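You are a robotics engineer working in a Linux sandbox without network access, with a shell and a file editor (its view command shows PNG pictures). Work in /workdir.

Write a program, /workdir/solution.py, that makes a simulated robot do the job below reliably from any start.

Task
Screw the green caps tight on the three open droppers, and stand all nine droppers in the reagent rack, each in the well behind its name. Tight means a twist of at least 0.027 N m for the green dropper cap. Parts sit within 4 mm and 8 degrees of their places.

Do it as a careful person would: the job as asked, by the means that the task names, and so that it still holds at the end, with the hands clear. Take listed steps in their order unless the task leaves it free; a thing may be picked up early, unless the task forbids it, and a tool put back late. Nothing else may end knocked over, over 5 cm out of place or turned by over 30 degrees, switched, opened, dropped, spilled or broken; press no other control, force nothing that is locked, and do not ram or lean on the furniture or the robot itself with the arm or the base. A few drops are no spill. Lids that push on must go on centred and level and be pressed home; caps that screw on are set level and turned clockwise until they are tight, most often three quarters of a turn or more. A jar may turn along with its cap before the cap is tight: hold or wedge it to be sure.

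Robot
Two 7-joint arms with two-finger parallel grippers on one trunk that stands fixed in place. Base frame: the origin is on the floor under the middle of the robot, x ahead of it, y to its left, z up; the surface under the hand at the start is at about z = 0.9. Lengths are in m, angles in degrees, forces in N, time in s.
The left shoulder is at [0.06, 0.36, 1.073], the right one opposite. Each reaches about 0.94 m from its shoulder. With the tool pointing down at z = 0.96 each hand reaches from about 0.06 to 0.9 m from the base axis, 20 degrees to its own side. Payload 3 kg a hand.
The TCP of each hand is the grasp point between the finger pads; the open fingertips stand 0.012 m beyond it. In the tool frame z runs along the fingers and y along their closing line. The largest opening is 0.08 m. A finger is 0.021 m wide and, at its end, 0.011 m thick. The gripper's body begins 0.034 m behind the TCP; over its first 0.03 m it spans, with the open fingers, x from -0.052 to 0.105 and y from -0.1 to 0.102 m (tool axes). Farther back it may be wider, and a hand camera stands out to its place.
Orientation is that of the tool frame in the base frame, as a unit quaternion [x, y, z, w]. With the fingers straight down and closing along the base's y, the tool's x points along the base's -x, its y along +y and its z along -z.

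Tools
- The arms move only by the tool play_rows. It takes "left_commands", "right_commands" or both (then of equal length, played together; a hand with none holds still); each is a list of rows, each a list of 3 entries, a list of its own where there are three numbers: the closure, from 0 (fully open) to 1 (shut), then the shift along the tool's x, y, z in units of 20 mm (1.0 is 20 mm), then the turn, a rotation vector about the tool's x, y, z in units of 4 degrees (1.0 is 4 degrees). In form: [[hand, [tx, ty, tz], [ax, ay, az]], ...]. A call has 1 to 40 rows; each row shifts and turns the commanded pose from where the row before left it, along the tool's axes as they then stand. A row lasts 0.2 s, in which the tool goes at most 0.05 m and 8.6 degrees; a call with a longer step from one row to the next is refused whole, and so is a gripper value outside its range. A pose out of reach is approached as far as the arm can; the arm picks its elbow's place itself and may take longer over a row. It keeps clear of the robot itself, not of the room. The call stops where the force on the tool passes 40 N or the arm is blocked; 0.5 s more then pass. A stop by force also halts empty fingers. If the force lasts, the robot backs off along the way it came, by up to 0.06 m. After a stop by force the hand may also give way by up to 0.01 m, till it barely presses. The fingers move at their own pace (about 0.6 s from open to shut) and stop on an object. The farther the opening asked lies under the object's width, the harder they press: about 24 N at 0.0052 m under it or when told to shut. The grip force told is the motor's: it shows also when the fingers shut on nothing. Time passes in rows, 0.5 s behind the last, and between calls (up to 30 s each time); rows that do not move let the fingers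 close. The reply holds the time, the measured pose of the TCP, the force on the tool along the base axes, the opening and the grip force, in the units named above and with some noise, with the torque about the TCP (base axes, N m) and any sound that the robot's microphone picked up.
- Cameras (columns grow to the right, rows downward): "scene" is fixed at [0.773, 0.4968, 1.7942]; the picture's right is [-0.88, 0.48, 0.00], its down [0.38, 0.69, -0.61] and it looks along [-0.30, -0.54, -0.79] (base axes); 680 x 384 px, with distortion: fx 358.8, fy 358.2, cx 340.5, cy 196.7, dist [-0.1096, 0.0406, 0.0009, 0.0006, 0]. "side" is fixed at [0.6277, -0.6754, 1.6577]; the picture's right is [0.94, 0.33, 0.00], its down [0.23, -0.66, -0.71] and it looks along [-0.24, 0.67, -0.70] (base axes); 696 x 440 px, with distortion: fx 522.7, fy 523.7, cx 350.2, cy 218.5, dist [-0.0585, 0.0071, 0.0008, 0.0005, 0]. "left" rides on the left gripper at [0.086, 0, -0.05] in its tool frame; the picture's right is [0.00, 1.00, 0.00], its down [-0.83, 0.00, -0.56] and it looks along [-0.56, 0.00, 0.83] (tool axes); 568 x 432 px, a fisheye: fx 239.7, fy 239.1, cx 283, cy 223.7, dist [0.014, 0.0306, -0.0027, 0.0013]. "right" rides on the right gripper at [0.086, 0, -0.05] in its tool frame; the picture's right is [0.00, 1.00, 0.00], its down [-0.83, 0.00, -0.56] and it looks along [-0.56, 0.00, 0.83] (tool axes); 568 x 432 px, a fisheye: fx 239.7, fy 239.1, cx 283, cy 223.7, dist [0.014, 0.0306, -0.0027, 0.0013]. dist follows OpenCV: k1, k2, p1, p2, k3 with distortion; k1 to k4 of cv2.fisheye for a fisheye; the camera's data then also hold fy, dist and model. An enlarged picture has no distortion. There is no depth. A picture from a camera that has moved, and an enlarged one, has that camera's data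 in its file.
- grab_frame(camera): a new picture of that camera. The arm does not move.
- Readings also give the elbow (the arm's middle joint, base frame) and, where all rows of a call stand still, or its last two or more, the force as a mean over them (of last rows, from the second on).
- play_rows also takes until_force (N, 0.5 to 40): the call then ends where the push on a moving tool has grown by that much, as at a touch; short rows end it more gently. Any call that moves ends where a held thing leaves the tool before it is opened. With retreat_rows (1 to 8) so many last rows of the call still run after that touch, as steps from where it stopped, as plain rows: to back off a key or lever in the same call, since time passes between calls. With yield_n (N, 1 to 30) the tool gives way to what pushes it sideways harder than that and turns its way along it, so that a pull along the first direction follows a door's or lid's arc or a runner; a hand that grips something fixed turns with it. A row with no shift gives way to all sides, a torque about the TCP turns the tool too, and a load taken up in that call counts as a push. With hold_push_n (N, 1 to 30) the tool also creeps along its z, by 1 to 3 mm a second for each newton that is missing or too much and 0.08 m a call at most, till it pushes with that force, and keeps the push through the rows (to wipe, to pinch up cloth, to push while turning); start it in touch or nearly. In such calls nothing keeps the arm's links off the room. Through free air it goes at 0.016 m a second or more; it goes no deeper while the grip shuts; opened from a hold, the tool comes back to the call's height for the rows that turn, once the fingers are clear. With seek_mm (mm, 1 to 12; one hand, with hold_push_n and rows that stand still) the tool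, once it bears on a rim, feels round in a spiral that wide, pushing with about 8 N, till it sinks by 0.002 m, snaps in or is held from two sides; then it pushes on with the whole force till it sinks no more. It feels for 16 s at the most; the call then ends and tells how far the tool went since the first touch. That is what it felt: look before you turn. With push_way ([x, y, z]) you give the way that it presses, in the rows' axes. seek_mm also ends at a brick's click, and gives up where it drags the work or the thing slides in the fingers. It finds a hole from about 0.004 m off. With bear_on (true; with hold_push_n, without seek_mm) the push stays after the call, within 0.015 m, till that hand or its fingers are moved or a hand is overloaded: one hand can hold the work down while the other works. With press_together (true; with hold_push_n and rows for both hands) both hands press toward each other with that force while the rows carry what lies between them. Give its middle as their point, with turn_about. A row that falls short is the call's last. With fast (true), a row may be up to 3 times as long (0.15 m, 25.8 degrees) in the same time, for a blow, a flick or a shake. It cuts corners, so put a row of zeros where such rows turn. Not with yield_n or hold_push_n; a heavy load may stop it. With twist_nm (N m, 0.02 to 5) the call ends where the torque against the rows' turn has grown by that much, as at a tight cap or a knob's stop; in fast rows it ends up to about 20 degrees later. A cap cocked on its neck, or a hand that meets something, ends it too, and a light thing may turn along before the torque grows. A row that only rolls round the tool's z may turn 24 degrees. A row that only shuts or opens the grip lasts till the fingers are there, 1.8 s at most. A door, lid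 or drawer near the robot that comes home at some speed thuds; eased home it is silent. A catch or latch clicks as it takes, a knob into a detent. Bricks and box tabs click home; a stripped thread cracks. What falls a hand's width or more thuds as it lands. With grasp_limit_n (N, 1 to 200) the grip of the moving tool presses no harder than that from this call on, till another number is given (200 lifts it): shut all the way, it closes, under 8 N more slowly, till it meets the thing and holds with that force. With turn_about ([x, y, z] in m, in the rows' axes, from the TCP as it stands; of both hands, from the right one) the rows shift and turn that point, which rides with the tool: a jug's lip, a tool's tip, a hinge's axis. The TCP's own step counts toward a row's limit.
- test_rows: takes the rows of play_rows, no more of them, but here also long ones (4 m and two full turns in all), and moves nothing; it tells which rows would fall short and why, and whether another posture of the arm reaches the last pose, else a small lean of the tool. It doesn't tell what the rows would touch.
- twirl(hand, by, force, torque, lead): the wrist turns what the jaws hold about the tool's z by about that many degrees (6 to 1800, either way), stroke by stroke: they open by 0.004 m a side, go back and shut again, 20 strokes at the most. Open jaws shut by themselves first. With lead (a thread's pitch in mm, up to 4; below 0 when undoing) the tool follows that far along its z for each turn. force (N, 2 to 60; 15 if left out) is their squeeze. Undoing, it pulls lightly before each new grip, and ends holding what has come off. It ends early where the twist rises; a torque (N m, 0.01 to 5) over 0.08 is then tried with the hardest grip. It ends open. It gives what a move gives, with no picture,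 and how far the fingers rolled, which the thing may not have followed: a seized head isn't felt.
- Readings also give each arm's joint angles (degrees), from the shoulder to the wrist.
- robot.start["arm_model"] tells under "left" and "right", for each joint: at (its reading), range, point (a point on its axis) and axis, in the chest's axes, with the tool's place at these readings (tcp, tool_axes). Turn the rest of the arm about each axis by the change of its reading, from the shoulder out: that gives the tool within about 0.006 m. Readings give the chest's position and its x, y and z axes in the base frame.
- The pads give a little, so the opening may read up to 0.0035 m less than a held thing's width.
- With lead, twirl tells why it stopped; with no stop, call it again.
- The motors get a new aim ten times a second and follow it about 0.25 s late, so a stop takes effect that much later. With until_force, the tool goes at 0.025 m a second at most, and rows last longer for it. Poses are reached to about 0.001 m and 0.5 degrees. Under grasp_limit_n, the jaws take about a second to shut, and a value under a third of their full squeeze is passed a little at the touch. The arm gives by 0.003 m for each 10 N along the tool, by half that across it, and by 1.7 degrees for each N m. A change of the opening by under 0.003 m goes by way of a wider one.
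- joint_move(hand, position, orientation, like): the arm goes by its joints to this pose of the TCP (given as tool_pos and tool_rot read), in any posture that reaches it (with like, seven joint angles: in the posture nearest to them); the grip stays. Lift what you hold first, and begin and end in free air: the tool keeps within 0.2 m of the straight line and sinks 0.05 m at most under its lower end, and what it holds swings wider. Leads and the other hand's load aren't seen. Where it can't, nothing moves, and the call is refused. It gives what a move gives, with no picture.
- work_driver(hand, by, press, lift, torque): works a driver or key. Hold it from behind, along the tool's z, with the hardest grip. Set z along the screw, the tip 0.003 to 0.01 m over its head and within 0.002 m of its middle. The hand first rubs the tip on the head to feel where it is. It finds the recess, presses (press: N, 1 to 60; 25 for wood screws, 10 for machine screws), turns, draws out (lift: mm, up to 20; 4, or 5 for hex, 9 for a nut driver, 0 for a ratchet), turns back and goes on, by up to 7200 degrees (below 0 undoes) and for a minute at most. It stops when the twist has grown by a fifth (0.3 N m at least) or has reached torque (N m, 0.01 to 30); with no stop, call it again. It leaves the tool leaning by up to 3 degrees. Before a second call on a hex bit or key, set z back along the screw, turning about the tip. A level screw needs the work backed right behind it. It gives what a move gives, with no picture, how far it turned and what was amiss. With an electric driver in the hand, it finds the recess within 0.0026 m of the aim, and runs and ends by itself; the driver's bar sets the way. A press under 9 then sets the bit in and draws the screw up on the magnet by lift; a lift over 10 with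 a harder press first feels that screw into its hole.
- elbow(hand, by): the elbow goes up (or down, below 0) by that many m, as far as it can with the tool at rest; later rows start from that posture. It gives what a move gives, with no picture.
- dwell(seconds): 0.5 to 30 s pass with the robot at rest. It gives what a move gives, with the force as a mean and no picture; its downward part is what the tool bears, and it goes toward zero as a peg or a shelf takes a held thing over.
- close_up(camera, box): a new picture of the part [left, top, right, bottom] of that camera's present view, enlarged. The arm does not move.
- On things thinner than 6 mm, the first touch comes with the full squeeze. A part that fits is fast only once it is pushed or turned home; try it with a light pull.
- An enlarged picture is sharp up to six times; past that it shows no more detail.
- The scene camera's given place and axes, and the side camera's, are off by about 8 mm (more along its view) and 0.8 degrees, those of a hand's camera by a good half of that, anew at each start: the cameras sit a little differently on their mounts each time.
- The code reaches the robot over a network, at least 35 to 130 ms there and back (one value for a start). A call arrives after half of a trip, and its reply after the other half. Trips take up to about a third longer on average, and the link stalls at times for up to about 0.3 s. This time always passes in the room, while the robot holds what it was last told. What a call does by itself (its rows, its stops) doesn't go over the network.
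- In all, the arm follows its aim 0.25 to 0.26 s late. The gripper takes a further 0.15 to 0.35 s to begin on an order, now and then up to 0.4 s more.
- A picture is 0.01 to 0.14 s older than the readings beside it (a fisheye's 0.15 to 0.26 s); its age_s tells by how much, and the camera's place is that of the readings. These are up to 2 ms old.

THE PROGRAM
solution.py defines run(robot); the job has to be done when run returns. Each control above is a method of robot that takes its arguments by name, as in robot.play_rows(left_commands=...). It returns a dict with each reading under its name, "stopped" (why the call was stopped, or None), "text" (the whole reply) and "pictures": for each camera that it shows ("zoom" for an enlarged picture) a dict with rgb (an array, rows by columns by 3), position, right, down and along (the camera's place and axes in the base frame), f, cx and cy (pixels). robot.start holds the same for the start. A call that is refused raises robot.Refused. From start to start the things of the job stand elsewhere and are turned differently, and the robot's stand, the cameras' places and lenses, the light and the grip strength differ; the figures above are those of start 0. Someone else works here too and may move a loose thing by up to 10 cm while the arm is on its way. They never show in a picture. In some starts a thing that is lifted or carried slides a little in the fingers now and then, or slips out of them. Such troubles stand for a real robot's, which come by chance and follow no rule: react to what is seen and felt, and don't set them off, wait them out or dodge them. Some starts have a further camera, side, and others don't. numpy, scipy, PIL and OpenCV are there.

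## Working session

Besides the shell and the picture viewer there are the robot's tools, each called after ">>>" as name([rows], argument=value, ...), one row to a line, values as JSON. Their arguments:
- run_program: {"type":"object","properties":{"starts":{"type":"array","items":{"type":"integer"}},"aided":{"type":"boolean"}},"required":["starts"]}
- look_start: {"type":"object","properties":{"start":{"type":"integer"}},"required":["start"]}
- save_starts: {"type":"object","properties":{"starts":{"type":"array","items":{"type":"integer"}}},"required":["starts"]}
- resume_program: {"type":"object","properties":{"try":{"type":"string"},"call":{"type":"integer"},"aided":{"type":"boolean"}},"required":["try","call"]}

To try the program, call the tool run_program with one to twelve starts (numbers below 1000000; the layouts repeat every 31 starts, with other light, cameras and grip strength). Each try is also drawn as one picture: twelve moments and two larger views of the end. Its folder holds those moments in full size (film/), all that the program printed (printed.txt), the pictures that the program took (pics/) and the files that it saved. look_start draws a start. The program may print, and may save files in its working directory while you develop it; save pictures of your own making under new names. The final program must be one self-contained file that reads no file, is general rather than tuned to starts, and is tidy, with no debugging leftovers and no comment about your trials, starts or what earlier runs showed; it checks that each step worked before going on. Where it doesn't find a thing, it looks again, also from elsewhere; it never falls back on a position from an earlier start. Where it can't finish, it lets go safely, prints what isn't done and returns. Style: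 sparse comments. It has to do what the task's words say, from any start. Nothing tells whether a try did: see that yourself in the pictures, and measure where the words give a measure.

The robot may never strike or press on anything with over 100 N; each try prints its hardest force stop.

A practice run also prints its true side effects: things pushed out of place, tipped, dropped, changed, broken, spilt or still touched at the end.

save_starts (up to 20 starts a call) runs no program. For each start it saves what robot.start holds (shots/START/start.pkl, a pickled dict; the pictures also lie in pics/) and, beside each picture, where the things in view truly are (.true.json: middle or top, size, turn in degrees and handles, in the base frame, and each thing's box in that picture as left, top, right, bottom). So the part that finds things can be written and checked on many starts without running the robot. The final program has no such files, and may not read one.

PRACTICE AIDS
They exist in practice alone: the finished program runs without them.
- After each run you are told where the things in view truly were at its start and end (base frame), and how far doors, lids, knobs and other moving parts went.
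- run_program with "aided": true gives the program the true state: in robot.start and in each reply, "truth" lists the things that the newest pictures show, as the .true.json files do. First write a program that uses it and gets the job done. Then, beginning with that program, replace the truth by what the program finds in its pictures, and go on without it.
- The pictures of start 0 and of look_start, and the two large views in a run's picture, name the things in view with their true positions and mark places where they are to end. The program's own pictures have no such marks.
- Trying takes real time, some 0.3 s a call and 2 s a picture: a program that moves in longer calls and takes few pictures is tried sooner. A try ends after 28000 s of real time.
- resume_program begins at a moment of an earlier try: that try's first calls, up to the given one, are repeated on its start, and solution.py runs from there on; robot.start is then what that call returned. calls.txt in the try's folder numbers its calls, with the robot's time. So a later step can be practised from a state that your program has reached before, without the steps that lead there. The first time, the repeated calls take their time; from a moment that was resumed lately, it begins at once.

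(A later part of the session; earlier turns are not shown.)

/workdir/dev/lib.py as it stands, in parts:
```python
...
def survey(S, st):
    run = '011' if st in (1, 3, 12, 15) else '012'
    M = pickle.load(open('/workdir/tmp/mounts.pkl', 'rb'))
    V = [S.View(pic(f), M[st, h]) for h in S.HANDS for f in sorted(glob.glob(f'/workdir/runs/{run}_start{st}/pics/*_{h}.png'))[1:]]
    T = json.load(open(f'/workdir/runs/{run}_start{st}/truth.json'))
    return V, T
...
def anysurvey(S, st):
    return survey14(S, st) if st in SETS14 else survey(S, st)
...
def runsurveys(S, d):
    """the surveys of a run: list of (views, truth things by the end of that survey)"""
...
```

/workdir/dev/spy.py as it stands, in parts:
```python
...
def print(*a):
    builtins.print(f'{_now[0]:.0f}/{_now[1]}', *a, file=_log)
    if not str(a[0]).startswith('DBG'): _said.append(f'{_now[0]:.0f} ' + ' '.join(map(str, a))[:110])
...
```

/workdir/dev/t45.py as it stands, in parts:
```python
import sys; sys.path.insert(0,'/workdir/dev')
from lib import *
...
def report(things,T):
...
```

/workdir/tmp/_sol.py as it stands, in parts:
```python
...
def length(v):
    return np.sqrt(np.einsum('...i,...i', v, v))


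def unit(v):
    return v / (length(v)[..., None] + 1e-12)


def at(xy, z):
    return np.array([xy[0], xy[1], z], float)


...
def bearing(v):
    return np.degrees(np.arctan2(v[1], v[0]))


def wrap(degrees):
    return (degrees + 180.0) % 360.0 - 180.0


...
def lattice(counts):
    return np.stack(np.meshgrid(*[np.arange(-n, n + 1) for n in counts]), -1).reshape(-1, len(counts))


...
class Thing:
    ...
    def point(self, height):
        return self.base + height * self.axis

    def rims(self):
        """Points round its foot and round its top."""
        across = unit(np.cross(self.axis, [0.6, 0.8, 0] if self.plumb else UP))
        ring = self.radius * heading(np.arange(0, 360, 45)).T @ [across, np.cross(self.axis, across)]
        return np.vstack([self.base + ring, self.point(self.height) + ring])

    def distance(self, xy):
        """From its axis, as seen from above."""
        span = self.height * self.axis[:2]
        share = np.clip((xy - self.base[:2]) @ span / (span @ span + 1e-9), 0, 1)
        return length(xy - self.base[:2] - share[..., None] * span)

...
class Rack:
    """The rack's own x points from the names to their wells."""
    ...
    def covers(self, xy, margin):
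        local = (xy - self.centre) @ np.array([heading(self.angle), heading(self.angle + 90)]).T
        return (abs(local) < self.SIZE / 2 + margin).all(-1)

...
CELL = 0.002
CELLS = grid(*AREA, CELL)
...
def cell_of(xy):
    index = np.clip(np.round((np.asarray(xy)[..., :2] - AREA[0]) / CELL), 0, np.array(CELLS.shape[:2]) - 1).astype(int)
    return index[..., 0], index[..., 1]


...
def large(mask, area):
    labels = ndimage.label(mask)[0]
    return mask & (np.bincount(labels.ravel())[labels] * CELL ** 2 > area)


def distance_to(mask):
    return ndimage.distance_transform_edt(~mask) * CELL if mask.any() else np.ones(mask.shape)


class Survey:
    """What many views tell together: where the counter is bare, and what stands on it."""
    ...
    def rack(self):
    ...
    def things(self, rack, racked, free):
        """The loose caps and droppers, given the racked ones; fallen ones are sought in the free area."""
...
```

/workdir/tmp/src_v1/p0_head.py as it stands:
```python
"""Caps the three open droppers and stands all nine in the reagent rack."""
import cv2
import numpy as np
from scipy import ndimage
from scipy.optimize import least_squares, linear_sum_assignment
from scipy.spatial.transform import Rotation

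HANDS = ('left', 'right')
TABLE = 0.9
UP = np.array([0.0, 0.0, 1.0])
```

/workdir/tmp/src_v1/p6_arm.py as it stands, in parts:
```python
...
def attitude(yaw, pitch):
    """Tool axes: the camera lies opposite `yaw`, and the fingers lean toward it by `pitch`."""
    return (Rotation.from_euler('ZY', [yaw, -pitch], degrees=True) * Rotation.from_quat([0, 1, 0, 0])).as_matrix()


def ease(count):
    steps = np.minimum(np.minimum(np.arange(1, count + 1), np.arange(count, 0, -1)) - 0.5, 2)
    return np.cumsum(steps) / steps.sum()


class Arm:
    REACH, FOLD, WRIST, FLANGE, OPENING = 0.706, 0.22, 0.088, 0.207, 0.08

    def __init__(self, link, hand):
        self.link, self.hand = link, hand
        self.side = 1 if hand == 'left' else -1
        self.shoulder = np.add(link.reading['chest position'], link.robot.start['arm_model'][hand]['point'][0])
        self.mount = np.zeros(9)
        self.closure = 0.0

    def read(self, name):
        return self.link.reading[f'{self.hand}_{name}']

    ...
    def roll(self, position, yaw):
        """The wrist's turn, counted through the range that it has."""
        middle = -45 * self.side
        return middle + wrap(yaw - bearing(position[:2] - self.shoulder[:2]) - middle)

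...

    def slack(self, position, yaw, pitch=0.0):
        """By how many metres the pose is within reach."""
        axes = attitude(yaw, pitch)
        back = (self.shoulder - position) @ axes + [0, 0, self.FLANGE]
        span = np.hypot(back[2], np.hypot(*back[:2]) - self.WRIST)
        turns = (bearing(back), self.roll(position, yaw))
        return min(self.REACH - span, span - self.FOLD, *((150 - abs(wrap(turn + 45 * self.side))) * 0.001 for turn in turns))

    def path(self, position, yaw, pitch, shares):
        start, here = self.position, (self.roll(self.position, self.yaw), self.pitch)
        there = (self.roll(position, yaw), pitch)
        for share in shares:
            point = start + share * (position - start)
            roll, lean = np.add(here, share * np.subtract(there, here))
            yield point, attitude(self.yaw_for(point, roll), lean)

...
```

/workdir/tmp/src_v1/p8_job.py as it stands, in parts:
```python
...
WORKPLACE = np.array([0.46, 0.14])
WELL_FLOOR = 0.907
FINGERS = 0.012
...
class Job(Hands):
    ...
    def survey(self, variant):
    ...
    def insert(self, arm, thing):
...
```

View /workdir/tmp/a.png

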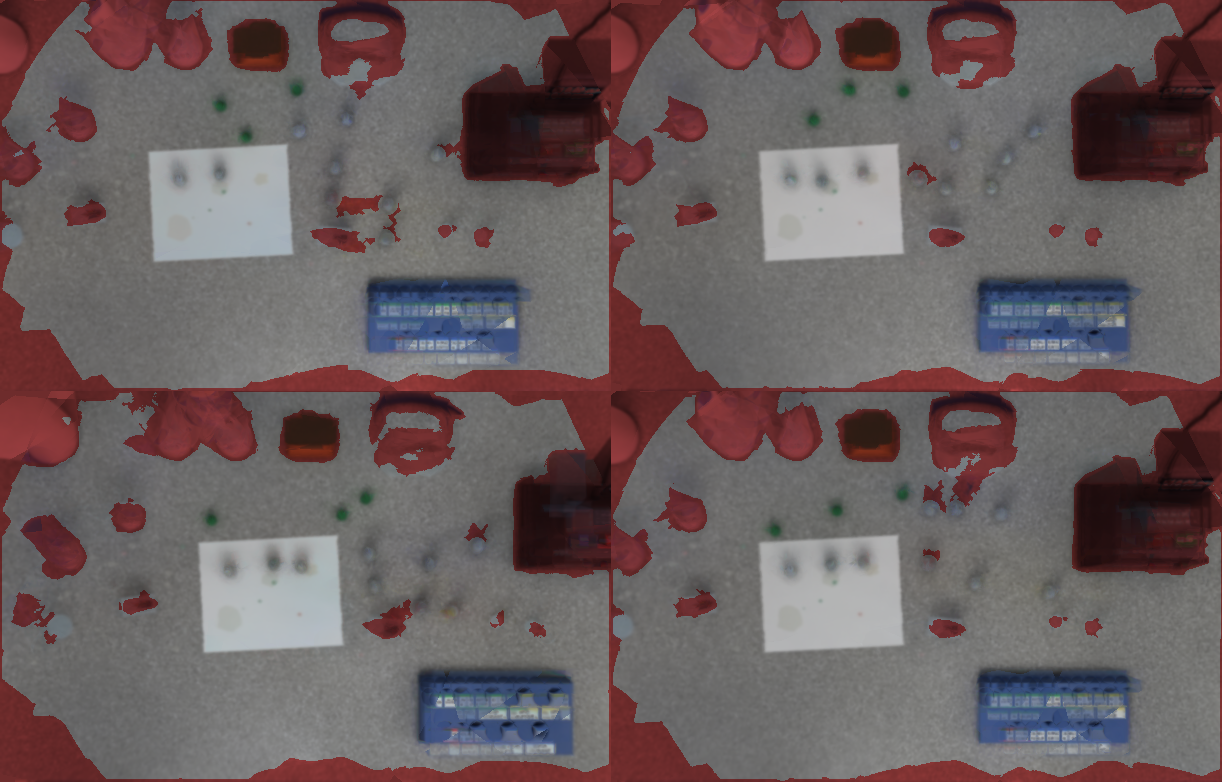

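```bash
cd /workdir; grep -h "DBG tight" runs/016*/log.txt | awk '{print $NF}' | sort -n | tr '\n' ' '; echo; grep -h "DBG register" runs/016*/log.txt | awk '{print $4}' | sort -n | head -8 | tr '\n' ' '; echo; grep -h "DBG inspect" runs/016*/log.txt | grep open | awk '{print $(NF-1)}' | sort -n | head -12 | tr '\n' ' '; echo;  grep -h "DBG settle" runs/016*/log.txt | cut -c1-90 | awk 'NR%4==0' | head -20
python3 - <<'E'
p='/workdir/src/p6_arm.py'; s=open(p).read()
s=s.replace('''def ease(count):''','''def upright_pitch(axis):
    """The tool's pitch at which a held thing stands upright, given its axis in the tool's axes."""
    return np.degrees(np.arctan2(-axis[0], -axis[2]))


@functools.lru_cache(None)
def gripper_points(millimetres):
    """Points that fill the gripper at this opening, in the tool's axes."""
    half = millimetres / 2000
    boxes = [((-0.0105, half, -0.008), (0.0105, half + 0.015, 0.012)),
             ((-0.0105, half, -0.02), (0.0105, half + 0.021, -0.008)),
             ((-0.0105, half, -0.03), (0.0105, half + 0.026, -0.02)),
             ((-0.0105, half, -0.034), (0.0105, half + 0.045, -0.03)),
             ((-0.031, 0, -0.10), (0.031, 0.103, -0.034)), ((-0.053, 0, -0.10), (-0.03, 0.016, -0.045)),
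             ((0.074, 0, -0.10), (0.109, 0.022, -0.049)), ((0.03, 0, -0.10), (0.074, 0.022, -0.068)),
             ((-0.044, 0, -0.2), (0.044, 0.044, -0.10))]
    points = np.vstack([np.stack(np.meshgrid(*[np.linspace(a, b, int((b - a) / 0.014) + 2) for a, b in zip(*box)]), -1)
                        .reshape(-1, 3) for box in boxes])
    return np.vstack([points, points * [1, -1, 1]])


def ease(count):''')
a=s.index('    def slack('); b=s.index('    def path(')
s=s[:a]+'''    def wrist(self, position, axes):
        back = (self.shoulder - position) @ axes
        return position + axes @ at(self.WRIST * unit(back[:2]), -self.FLANGE)

    def bulk(self, position, axes, opening):
        """Points that fill the hand and the wrist."""
        return np.vstack([position + gripper_points(round(1000 * opening)) @ axes.T, self.wrist(position, axes) + self.BALL])

    def slack(self, position, yaw, pitch=0.0):
        """By how many metres the pose is within reach."""
        axes = attitude(yaw, pitch)
        span = length(self.wrist(position, axes) - self.shoulder)
        turns = (bearing((self.shoulder - position) @ axes), self.roll(position, yaw))
        return min(self.REACH - span, span - self.FOLD, *((150 - abs(wrap(turn + 45 * self.side))) * 0.001 for turn in turns))

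    def within_reach(self, position, yaw, pitch):
        """The pose, drawn toward the shoulder by as much as it is too far."""
        excess = max(length(self.wrist(position, attitude(yaw, pitch)) - self.shoulder) - self.REACH, 0)
        return position + 1.1 * excess * unit(at(self.shoulder - position, 0)), yaw, pitch

'''+s[b:]
s=s.replace('''0.088, 0.207, 0.08
''','''0.088, 0.207, 0.08
    BALL = 0.062 * unit(lattice((2, 2, 2)))
''')
open(p,'w').write(s)
p='/workdir/src/p0_head.py'; s=open(p).read()
s=s.replace("import cv2\n","import functools\n\nimport cv2\n"); open(p,'w').write(s)
E
cat > src/p7_room.py <<'E'


def spread(heights, radius):
    return cv2.dilate(heights, cv2.getStructuringElement(cv2.MORPH_ELLIPSE, (2 * round(radius / CELL) + 1,) * 2))


def shortfall(ceiling, points):
    """How far the points have to rise to be above the ceiling."""
    return (ceiling[cell_of(points)] - points[:, 2]).max()


class Room:
    """What stands where, and where a hand fits in between."""
    MARGINS = (0.002, 0.004, 0.006, 0.008, 0.012)

    def __init__(self, survey, rack, things):
        self.rack, self.things = rack, things
        self.clutter = np.where(rack.covers(CELLS, 0.025), TABLE, survey.heights())
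        self.clear = ~large(~survey.ground & (distance_to(survey.taken) > 0.03), 0.0004) & (self.clutter == TABLE)
        self.edge = CELLS[np.argmax(self.clear.mean(1) > 0.4), 0, 0]
        self.bare = distance_to(~self.clear | survey.paper)

    def heights(self, without):
        heights = self.clutter.copy()
        for thing in self.things:
            if thing not in without:
                covered = thing.distance(CELLS) < thing.radius + 0.001
                heights[covered] = np.maximum(heights[covered], thing.rims()[:, 2].max())
        return heights

    def ceiling(self, heights, margin):
        """The level above which a point keeps the margin from all things and is clear of the counter and the rack."""
        ground = np.where(self.rack.covers(CELLS, margin), Rack.TOP, TABLE) + 0.001
        heights = spread(heights, margin)
        return np.where(heights > TABLE, np.maximum(heights + margin, ground), ground)

    def sky(self, without):
        """The ceiling for fast moves. Clear things are often taller than they look."""
        heights = np.maximum(self.heights(without), np.where(self.clutter > 0.94, 0.996, TABLE))
        return np.maximum(self.ceiling(heights, 0.018), np.where(self.rack.covers(CELLS, 0.02), Rack.TOP, TABLE) + 0.018)

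    def poses(self, arms, point, opening, without, pitches, yaws=np.arange(-180, 180, 7.5)):
        """The ways (arm, yaw, pitch, margin) in which a hand can come down to the point."""
        heights, sky = self.heights(without), self.sky(without)
        ceilings = [self.ceiling(heights, margin) for margin in self.MARGINS]
        found = []
        for arm, yaw, pitch in itertools.product(arms, yaws, pitches):
            if arm.slack(point, yaw, pitch) > 0.006:
                points = arm.bulk(point, attitude(yaw, pitch), opening)
                cells = cell_of(points)
                kept = sum((ceiling[cells] < points[:, 2]).all() for ceiling in ceilings)
                if kept and arm.slack(point + max(shortfall(sky, points), 0.04) * UP, yaw, pitch) > 0.002:
                    found.append((arm, yaw, pitch, self.MARGINS[kept - 1]))
        return found

    def space(self, without):
        """How far each place is from the next obstacle; what a turning hand would sweep counts as nearer."""
        heights = self.heights(without)
        return np.minimum(distance_to((heights > 0.92) | self.rack.covers(CELLS, 0)), distance_to(heights > 1.0) - 0.075)
E
sed -i 's/^import functools$/import functools\nimport itertools/' src/p0_head.py
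cat > dev/cache3.py <<'E'
import sys; sys.path.insert(0,'/workdir/dev')
from lib import *
from t45 import report
import t45
S=t45.S
out={}
for key in sys.argv[2:]:
    if ':' in key:
        run,st,k=key.split(':'); V,T=runsurveys(S,f'/workdir/runs/{run}_start{st}')[int(k)]
    else: V,T=anysurvey(S,int(key))
    sv=S.Survey(V); rack=sv.rack(); things=sv.things(rack,[],np.zeros(S.CELLS.shape[:2],bool)); room=S.Room(sv,rack,things)
    print(key,len(things),flush=True)
    if ':' not in key and isinstance(T[0],dict): report(things,T)
    out[key]=(room,T,np.clip(np.exp(sv.plan)*110,0,255).astype(np.uint8))
pickle.dump(out,open(sys.argv[1],'wb'))
E
echo "" > /dev/null; cp src/p8_job.py tmp/p8_old.py; sed -i 's/^WELL_FLOOR = 0.907$//' src/p8_job.py
python3 dev/cache3.py tmp/roomsA.pkl 0 1 3 5 9 12 15 18 22 27 016:16:0 016:16:3 > tmp/o1 2>&1 & python3 dev/cache3.py tmp/roomsB.pkl 2 4 6 7 8 10 11 13 14 16 17 016:16:4 > tmp/o2 2>&1; wait; cat tmp/o1 tmp/o2 | tr '\n' ';'
```

```text
-0.2 -0.2 -0.2 -0.1 -0.1 -0.1 -0.1 -0.1 -0.1 -0.1 0.0 0.2 0.5 0.6 0.6 0.6 0.6 0.6 0.6 0.7 0.7 0.7 0.8 0.8 0.8 0.8 
0.54 0.58 0.59 0.6 0.6 0.61 0.63 0.64 
0.32 0.36 0.36 0.37 0.38 0.39 0.41 0.42 0.42 0.42 0.42 0.42 
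727/397 DBG settle 0.0006 [0.0005 0.0007 0.0005] 0.16
233/144 DBG settle 0.0003 [-0.0003 -0.0003  0.0004] 0.46
586/343 DBG settle 0.0006 [-0.0001  0.     -0.0001] 0.5
361/199 DBG settle 0.001 [-0.0007  0.0003 -0.0032] 0.54
502/282 DBG settle 0.0005 [ 0.0004  0.0004 -0.0005] 0.24
327/185 DBG settle 0.0005 [0.0001 0.0005 0.    ] 0.25
406/216 DBG settle 0.0005 [-0.0008  0.     -0.0006] 0.59
267/156 DBG settle 0.0003 [ 0.0005 -0.0006 -0.0004] 0.35
635/357 DBG settle 0.0006 [0.0003 0.0001 0.0003] 0.19
610/324 DBG settle 0.0006 [-0.0005  0.0001  0.0005] 0.35
338/199 DBG settle 0.001 [0.0005 0.0004 0.0007] 0.44
829/470 DBG settle 0.0006 [-0.0006 -0.0005  0.0007] 0.59
0 12;1 12;3 12;5 12;9 12;12 12;15 12;18 12;22 12;27 12;016:16:0 12;016:16:3 10;2 12;4 12;6 12;7 12;8 12;10 12;11 12;13 12;14 12;16 12;17 12;016:16:4 10;
```

```bash
cd /workdir; wc -l src/*; cat src/p0*.py src/p1*.py src/p2*.py src/p3*.py
```

```text
   13 src/p0_head.py
  108 src/p1_view.py
   69 src/p2_calib.py
   67 src/p3_fit.py
  222 src/p4_things.py
  275 src/p5_survey.py
  202 src/p6_arm.py
   59 src/p7_room.py
  465 src/p8_job.py
 1480 total
"""Caps the three open droppers and stands all nine in the reagent rack."""
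import functools
import itertools

import cv2
import numpy as np
from scipy import ndimage
from scipy.optimize import least_squares, linear_sum_assignment
from scipy.spatial.transform import Rotation

HANDS = ('left', 'right')
TABLE = 0.9
UP = np.array([0.0, 0.0, 1.0])


def length(v):
    return np.sqrt(np.einsum('...i,...i', v, v))


def unit(v):
    return v / (length(v)[..., None] + 1e-12)


def at(xy, z):
    return np.array([xy[0], xy[1], z], float)


def heading(degrees):
    return np.array([np.cos(np.radians(degrees)), np.sin(np.radians(degrees))])


def bearing(v):
    return np.degrees(np.arctan2(v[1], v[0]))


def wrap(degrees):
    return (degrees + 180.0) % 360.0 - 180.0


def grid(low, high, step):
    xs, ys = (np.arange(a, b + step / 2, step) for a, b in zip(low, high))
    return np.stack(np.meshgrid(xs, ys, indexing='ij'), -1)


def lifted(xy, z):
    return np.concatenate([xy, np.broadcast_to(z, xy.shape[:-1])[..., None]], -1)


def grey(rgb):
    return rgb @ np.full(3, 1 / 3, np.float32)


def blur(image, sigma):
    return cv2.GaussianBlur(image.astype(np.float32), (0, 0), sigma)


def band_pass(image, fine, coarse):
    return blur(image, fine) - blur(image, coarse)


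def pick(image, pixels):
    count = pixels.size // 2
    padded = np.zeros((-(-count // 512) * 512, 2), np.float32)
    padded[:count] = pixels.reshape(-1, 2)
    values = cv2.remap(image, padded.reshape(-1, 512, 2), None, cv2.INTER_LINEAR)
    return values.reshape(len(padded), -1)[:count].reshape(pixels.shape[:-1] + image.shape[2:])


class View:
    """A hand camera's picture. `mount` corrects its given pose: own shift, own turn, base-frame offset."""

    def __init__(self, picture, mount=np.zeros(9)):
        self.picture = picture
        self.rgb = np.asarray(picture['rgb'])
        self.focal = np.array([picture['f'], picture.get('fy', picture['f'])])
        self.centre = np.array([picture['cx'], picture['cy']]) - 0.5
        self.fisheye = picture['dist'] if picture.get('model') == 'fisheye' else None
        self.place(mount)

    def place(self, mount):
        given = np.array([self.picture[k] for k in ('right', 'down', 'along')], float).T
        given = Rotation.from_matrix(given).as_matrix()
        self.eye = self.picture['position'] + given @ mount[:3] - mount[6:]
        self.axes = given @ Rotation.from_rotvec(mount[3:6]).as_matrix()

    def _bend(self, angle):
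        k, a2 = self.fisheye, angle * angle
        return angle * (1 + a2 * (k[0] + a2 * (k[1] + a2 * (k[2] + a2 * k[3]))))

    def project(self, points):
        local = (np.asarray(points, float) - self.eye) @ self.axes
        if self.fisheye is None:
            return local[..., :2] / np.maximum(local[..., 2:], 1e-6) * self.focal + self.centre
        radius = length(local[..., :2])[..., None] + 1e-12
        angle = np.minimum(np.arctan2(radius, local[..., 2:]), 1.6)
        return local[..., :2] / radius * self._bend(angle) * self.focal + self.centre

    def rays(self, pixels):
        flat = (np.asarray(pixels, float) - self.centre) / self.focal
        if self.fisheye is None:
            return unit(lifted(flat, 1.0)) @ self.axes.T
        radius = length(flat) + 1e-12
        table = np.linspace(0, 1.6, 800)
        angle = np.interp(radius, self._bend(table), table)
        return lifted(flat * (np.sin(angle) / radius)[..., None], np.cos(angle)) @ self.axes.T

    def on_level(self, pixels, z):
        rays = self.rays(pixels)
        return self.eye + rays * (z - self.eye[2]) / rays[..., 2:]

    def sample(self, image, points):
        return pick(image, self.project(points))

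    def shows(self, points):
        """Which points lie in the picture, clear of its rim and of the gripper."""
        pixels = self.project(points)
        flat = (pixels - self.centre) / self.focal
        inside = np.minimum(*np.moveaxis(np.minimum(pixels - 2, np.array(self.rgb.shape[1::-1]) - 3 - pixels), -1, 0)) > 0
        if self.fisheye is None:
            return inside & ((np.asarray(points) - self.eye) @ self.axes[:, 2] > 0)
        return inside & (length(flat) < 1.13) & (flat[..., 1] < 0.25)


AREA = (np.array([0.22, -0.60]), np.array([1.0, 0.62]))


def peak_offset(scores, index):
    """Sub-cell place of a maximum."""
    place = np.array(index, float)
    for axis, step in enumerate(np.eye(scores.ndim, dtype=int)):
        if 0 < index[axis] < scores.shape[axis] - 1:
            low, mid, high = (scores[tuple(index + k * step)] for k in (-1, 0, 1))
            if 2 * mid - low - high > 1e-9:
                place[axis] += (high - low) / (2 * (2 * mid - low - high))
    return place


def summit(scores):
    return np.array(np.unravel_index(np.argmax(scores), scores.shape))


def counter_matches(views, search):
    """Pixels of two views that show the same spot of the counter's pattern."""
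    cells = lifted(grid(*AREA, 0.001), TABLE)
    half, plans = 16, []
    for view in views:
        seen = view.shows(cells) & (length(cells[..., :2] - view.eye[:2]) < 0.27)
        size = 2 * (half + search) + 1
        seen = cv2.erode(seen.astype(np.uint8), np.ones((size, size), np.uint8), borderValue=0)
        pattern = band_pass(np.log(view.sample(grey(view.rgb), cells) + 10), 0.8, 2.5)
        plans.append((np.clip(pattern, -0.08, 0.08), seen[::30, ::30] > 0))
    matches = []
    for a, (first, seen_a) in enumerate(plans):
        for b, (second, seen_b) in enumerate(plans[:a]):
            spots, wide = [], half + search
            for i, j in np.argwhere(seen_a & seen_b) * 30:
                scores = cv2.matchTemplate(second[i - wide:i + wide + 1, j - wide:j + wide + 1],
                                           first[i - half:i + half + 1, j - half:j + half + 1],
                                           cv2.TM_CCOEFF_NORMED)
                best = summit(scores)
                if scores.max() > 0.45 and (scores > 0.7 * scores.max()).sum() < 16 and max(abs(best - search)) < search:
                    spots.append([cells[i, j], cells[i, j] + at(peak_offset(scores, best) - search, 0) * 0.001])
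            if spots:
                spots = np.array(spots)
                matches.append((views[a], views[a].project(spots[:, 0]), views[b], views[b].project(spots[:, 1])))
    return matches


def calibrate(views, tools):
    """Finds how the camera really sits, so that its views of the counter agree. `tools` are the tool's poses."""
    terms = np.vstack([np.hstack([np.eye(3)[:, :2], axes]) for _, axes in tools])
    offsets = np.concatenate([view.picture['position'] - tool[0] for view, tool in zip(views, tools)])
    offset = at(np.linalg.lstsq(terms, offsets, rcond=None)[0], 0)
    mount = np.zeros(6)

    def misfit(trial):
        for view in views:
            view.place(np.r_[trial, offset])
        gaps = [(a.on_level(p, TABLE) - b.on_level(q, TABLE))[:, :2].ravel() for a, p, b, q in matches]
        return np.concatenate(gaps + [trial * np.repeat([0.03, 0.01], 3)]) * 1000

    for search in (24, 4):
        matches = counter_matches(views, search)
        if sum(len(match[1]) for match in matches) < 30:
            return None
        for scale in (2.0, 0.3):
            mount = least_squares(misfit, mount, loss='cauchy', f_scale=scale, x_scale=0.005).x
        gaps = misfit(mount)
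    print('DBG calib', len(gaps) // 2, np.median(abs(gaps)).round(3), (mount * np.repeat([1000, 57.3], 3)).round(2))
    return np.r_[mount, offset] if np.median(abs(gaps)) < 0.6 else None


def outline(view, shape, bases, axes):
    """Short strokes along the edges that a round thing shows to the view, for each of its poses."""
    to_eye = view.eye - bases
    height = (to_eye * axes).sum(1, keepdims=True)
    distance = length(to_eye - height * axes)[:, None] + 1e-9
    front = (to_eye - height * axes) / distance
    along = np.linspace(0, 1, 12)
    strokes = []
    for kind, *numbers in shape:
        if kind == 'side':
            r0, h0, r1, h1 = numbers
            radii, heights = r0 + (r1 - r0) * along, h0 + (h1 - h0) * along
            angles = np.arccos(np.clip((radii + (r1 - r0) / (h1 - h0) * (height - heights)) / distance, -1, 1))
            strokes += [(radii, heights, angles), (radii, heights, -angles)]
        else:
            # An end that faces the view shows its far edge against the ground.
            middle = np.pi * ({'top': 1, 'foot': -1, 'ring': 0}[kind] * (height - numbers[1]) > 0)
            strokes += [(numbers[0] + 0 * along, numbers[1] + 0 * along, middle + 0.75 * (along + part))
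                        for part in (-1.5, -0.5, 0.5)]
    radii, heights, angles = (np.stack(part, -2).astype(np.float32) for part in zip(*strokes))
    local = np.stack(np.broadcast_arrays(radii * np.cos(angles), radii * np.sin(angles), heights), -1)
    return bases[:, None, None] + local @ np.stack([front, np.cross(axes, front), axes], 1)[:, None]


def edge_strength(view, strokes, sigma):
    """How sharply the picture changes across each stroke."""
    pixels, size = view.project(strokes).astype(np.float32), np.array(view.rgb.shape[1::-1])
    low = np.clip([pixels[..., k].min() - 3 * sigma - 2 for k in (0, 1)], 0, size - 4).astype(int)
    high = np.clip([pixels[..., k].max() + 3 * sigma + 3 for k in (0, 1)], low + 4, size).astype(int)
    image = blur(np.log(view.rgb[low[1]:high[1], low[0]:high[0]] + np.float32(20)), sigma)
    right, down = (pick(cv2.Sobel(image, cv2.CV_32F, *order), pixels - low) for order in ((1, 0), (0, 1)))
    tangents = unit(np.gradient(pixels, axis=-2))[..., None, :, :]
    return length((tangents[..., 1] @ right - tangents[..., 0] @ down)[..., 0, :]) * 0.31 * sigma / strokes.shape[2]


def match(views, shape, bases, axes, step):
    """How well each pose fits the edges in the pictures, if poses lie `step` apart."""
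    scores = np.zeros(len(bases))
    for view in views:
        sigma = max(1.0, 0.55 * step * view.focal[0] / length(bases.mean(0) + 0.03 * axes.mean(0) - view.eye))
        for first in range(0, len(bases), 1000):
            part = slice(first, first + 1000)
            scores[part] += np.sqrt(edge_strength(view, outline(view, shape, bases[part], axes[part]), sigma)).mean(1)
    return scores / len(views)


def lattice(counts):
    return np.stack(np.meshgrid(*[np.arange(-n, n + 1) for n in counts]), -1).reshape(-1, len(counts))


def fit(views, shape, base, axis, shifts, tilts=(), middle=0.0):
    """Moves a shape onto the edges in the pictures, by at most these shifts and these tilts about the height `middle`."""
    freedoms = np.array([[*shift, 0, 0, 0] for shift in shifts] + [[0, 0, 0, *tilt] for tilt in tilts])
    lever = 0.7 * max(abs(stroke[2] - middle) for stroke in shape)
    step = 0.0007 if len(freedoms) < 3 else 0.0011
    counts = np.ceil((length(freedoms[:, :3]) + lever * length(freedoms[:, 3:])) / step).astype(int)
    freedoms = freedoms / counts[:, None]
    for _ in range(4):
        trials = lattice(counts) @ freedoms
        axes = Rotation.from_rotvec(trials[:, 3:]).apply(axis)
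        bases = base + trials[:, :3] + middle * (axis - axes)
        scores = match(views, shape, bases, axes, step)
        base, axis = bases[np.argmax(scores)], axes[np.argmax(scores)]
        freedoms, step, counts = freedoms / 2.2, step / 2.2, np.full(len(counts), 3 if len(counts) < 3 else 2)
    return base, axis, scores.max()
```

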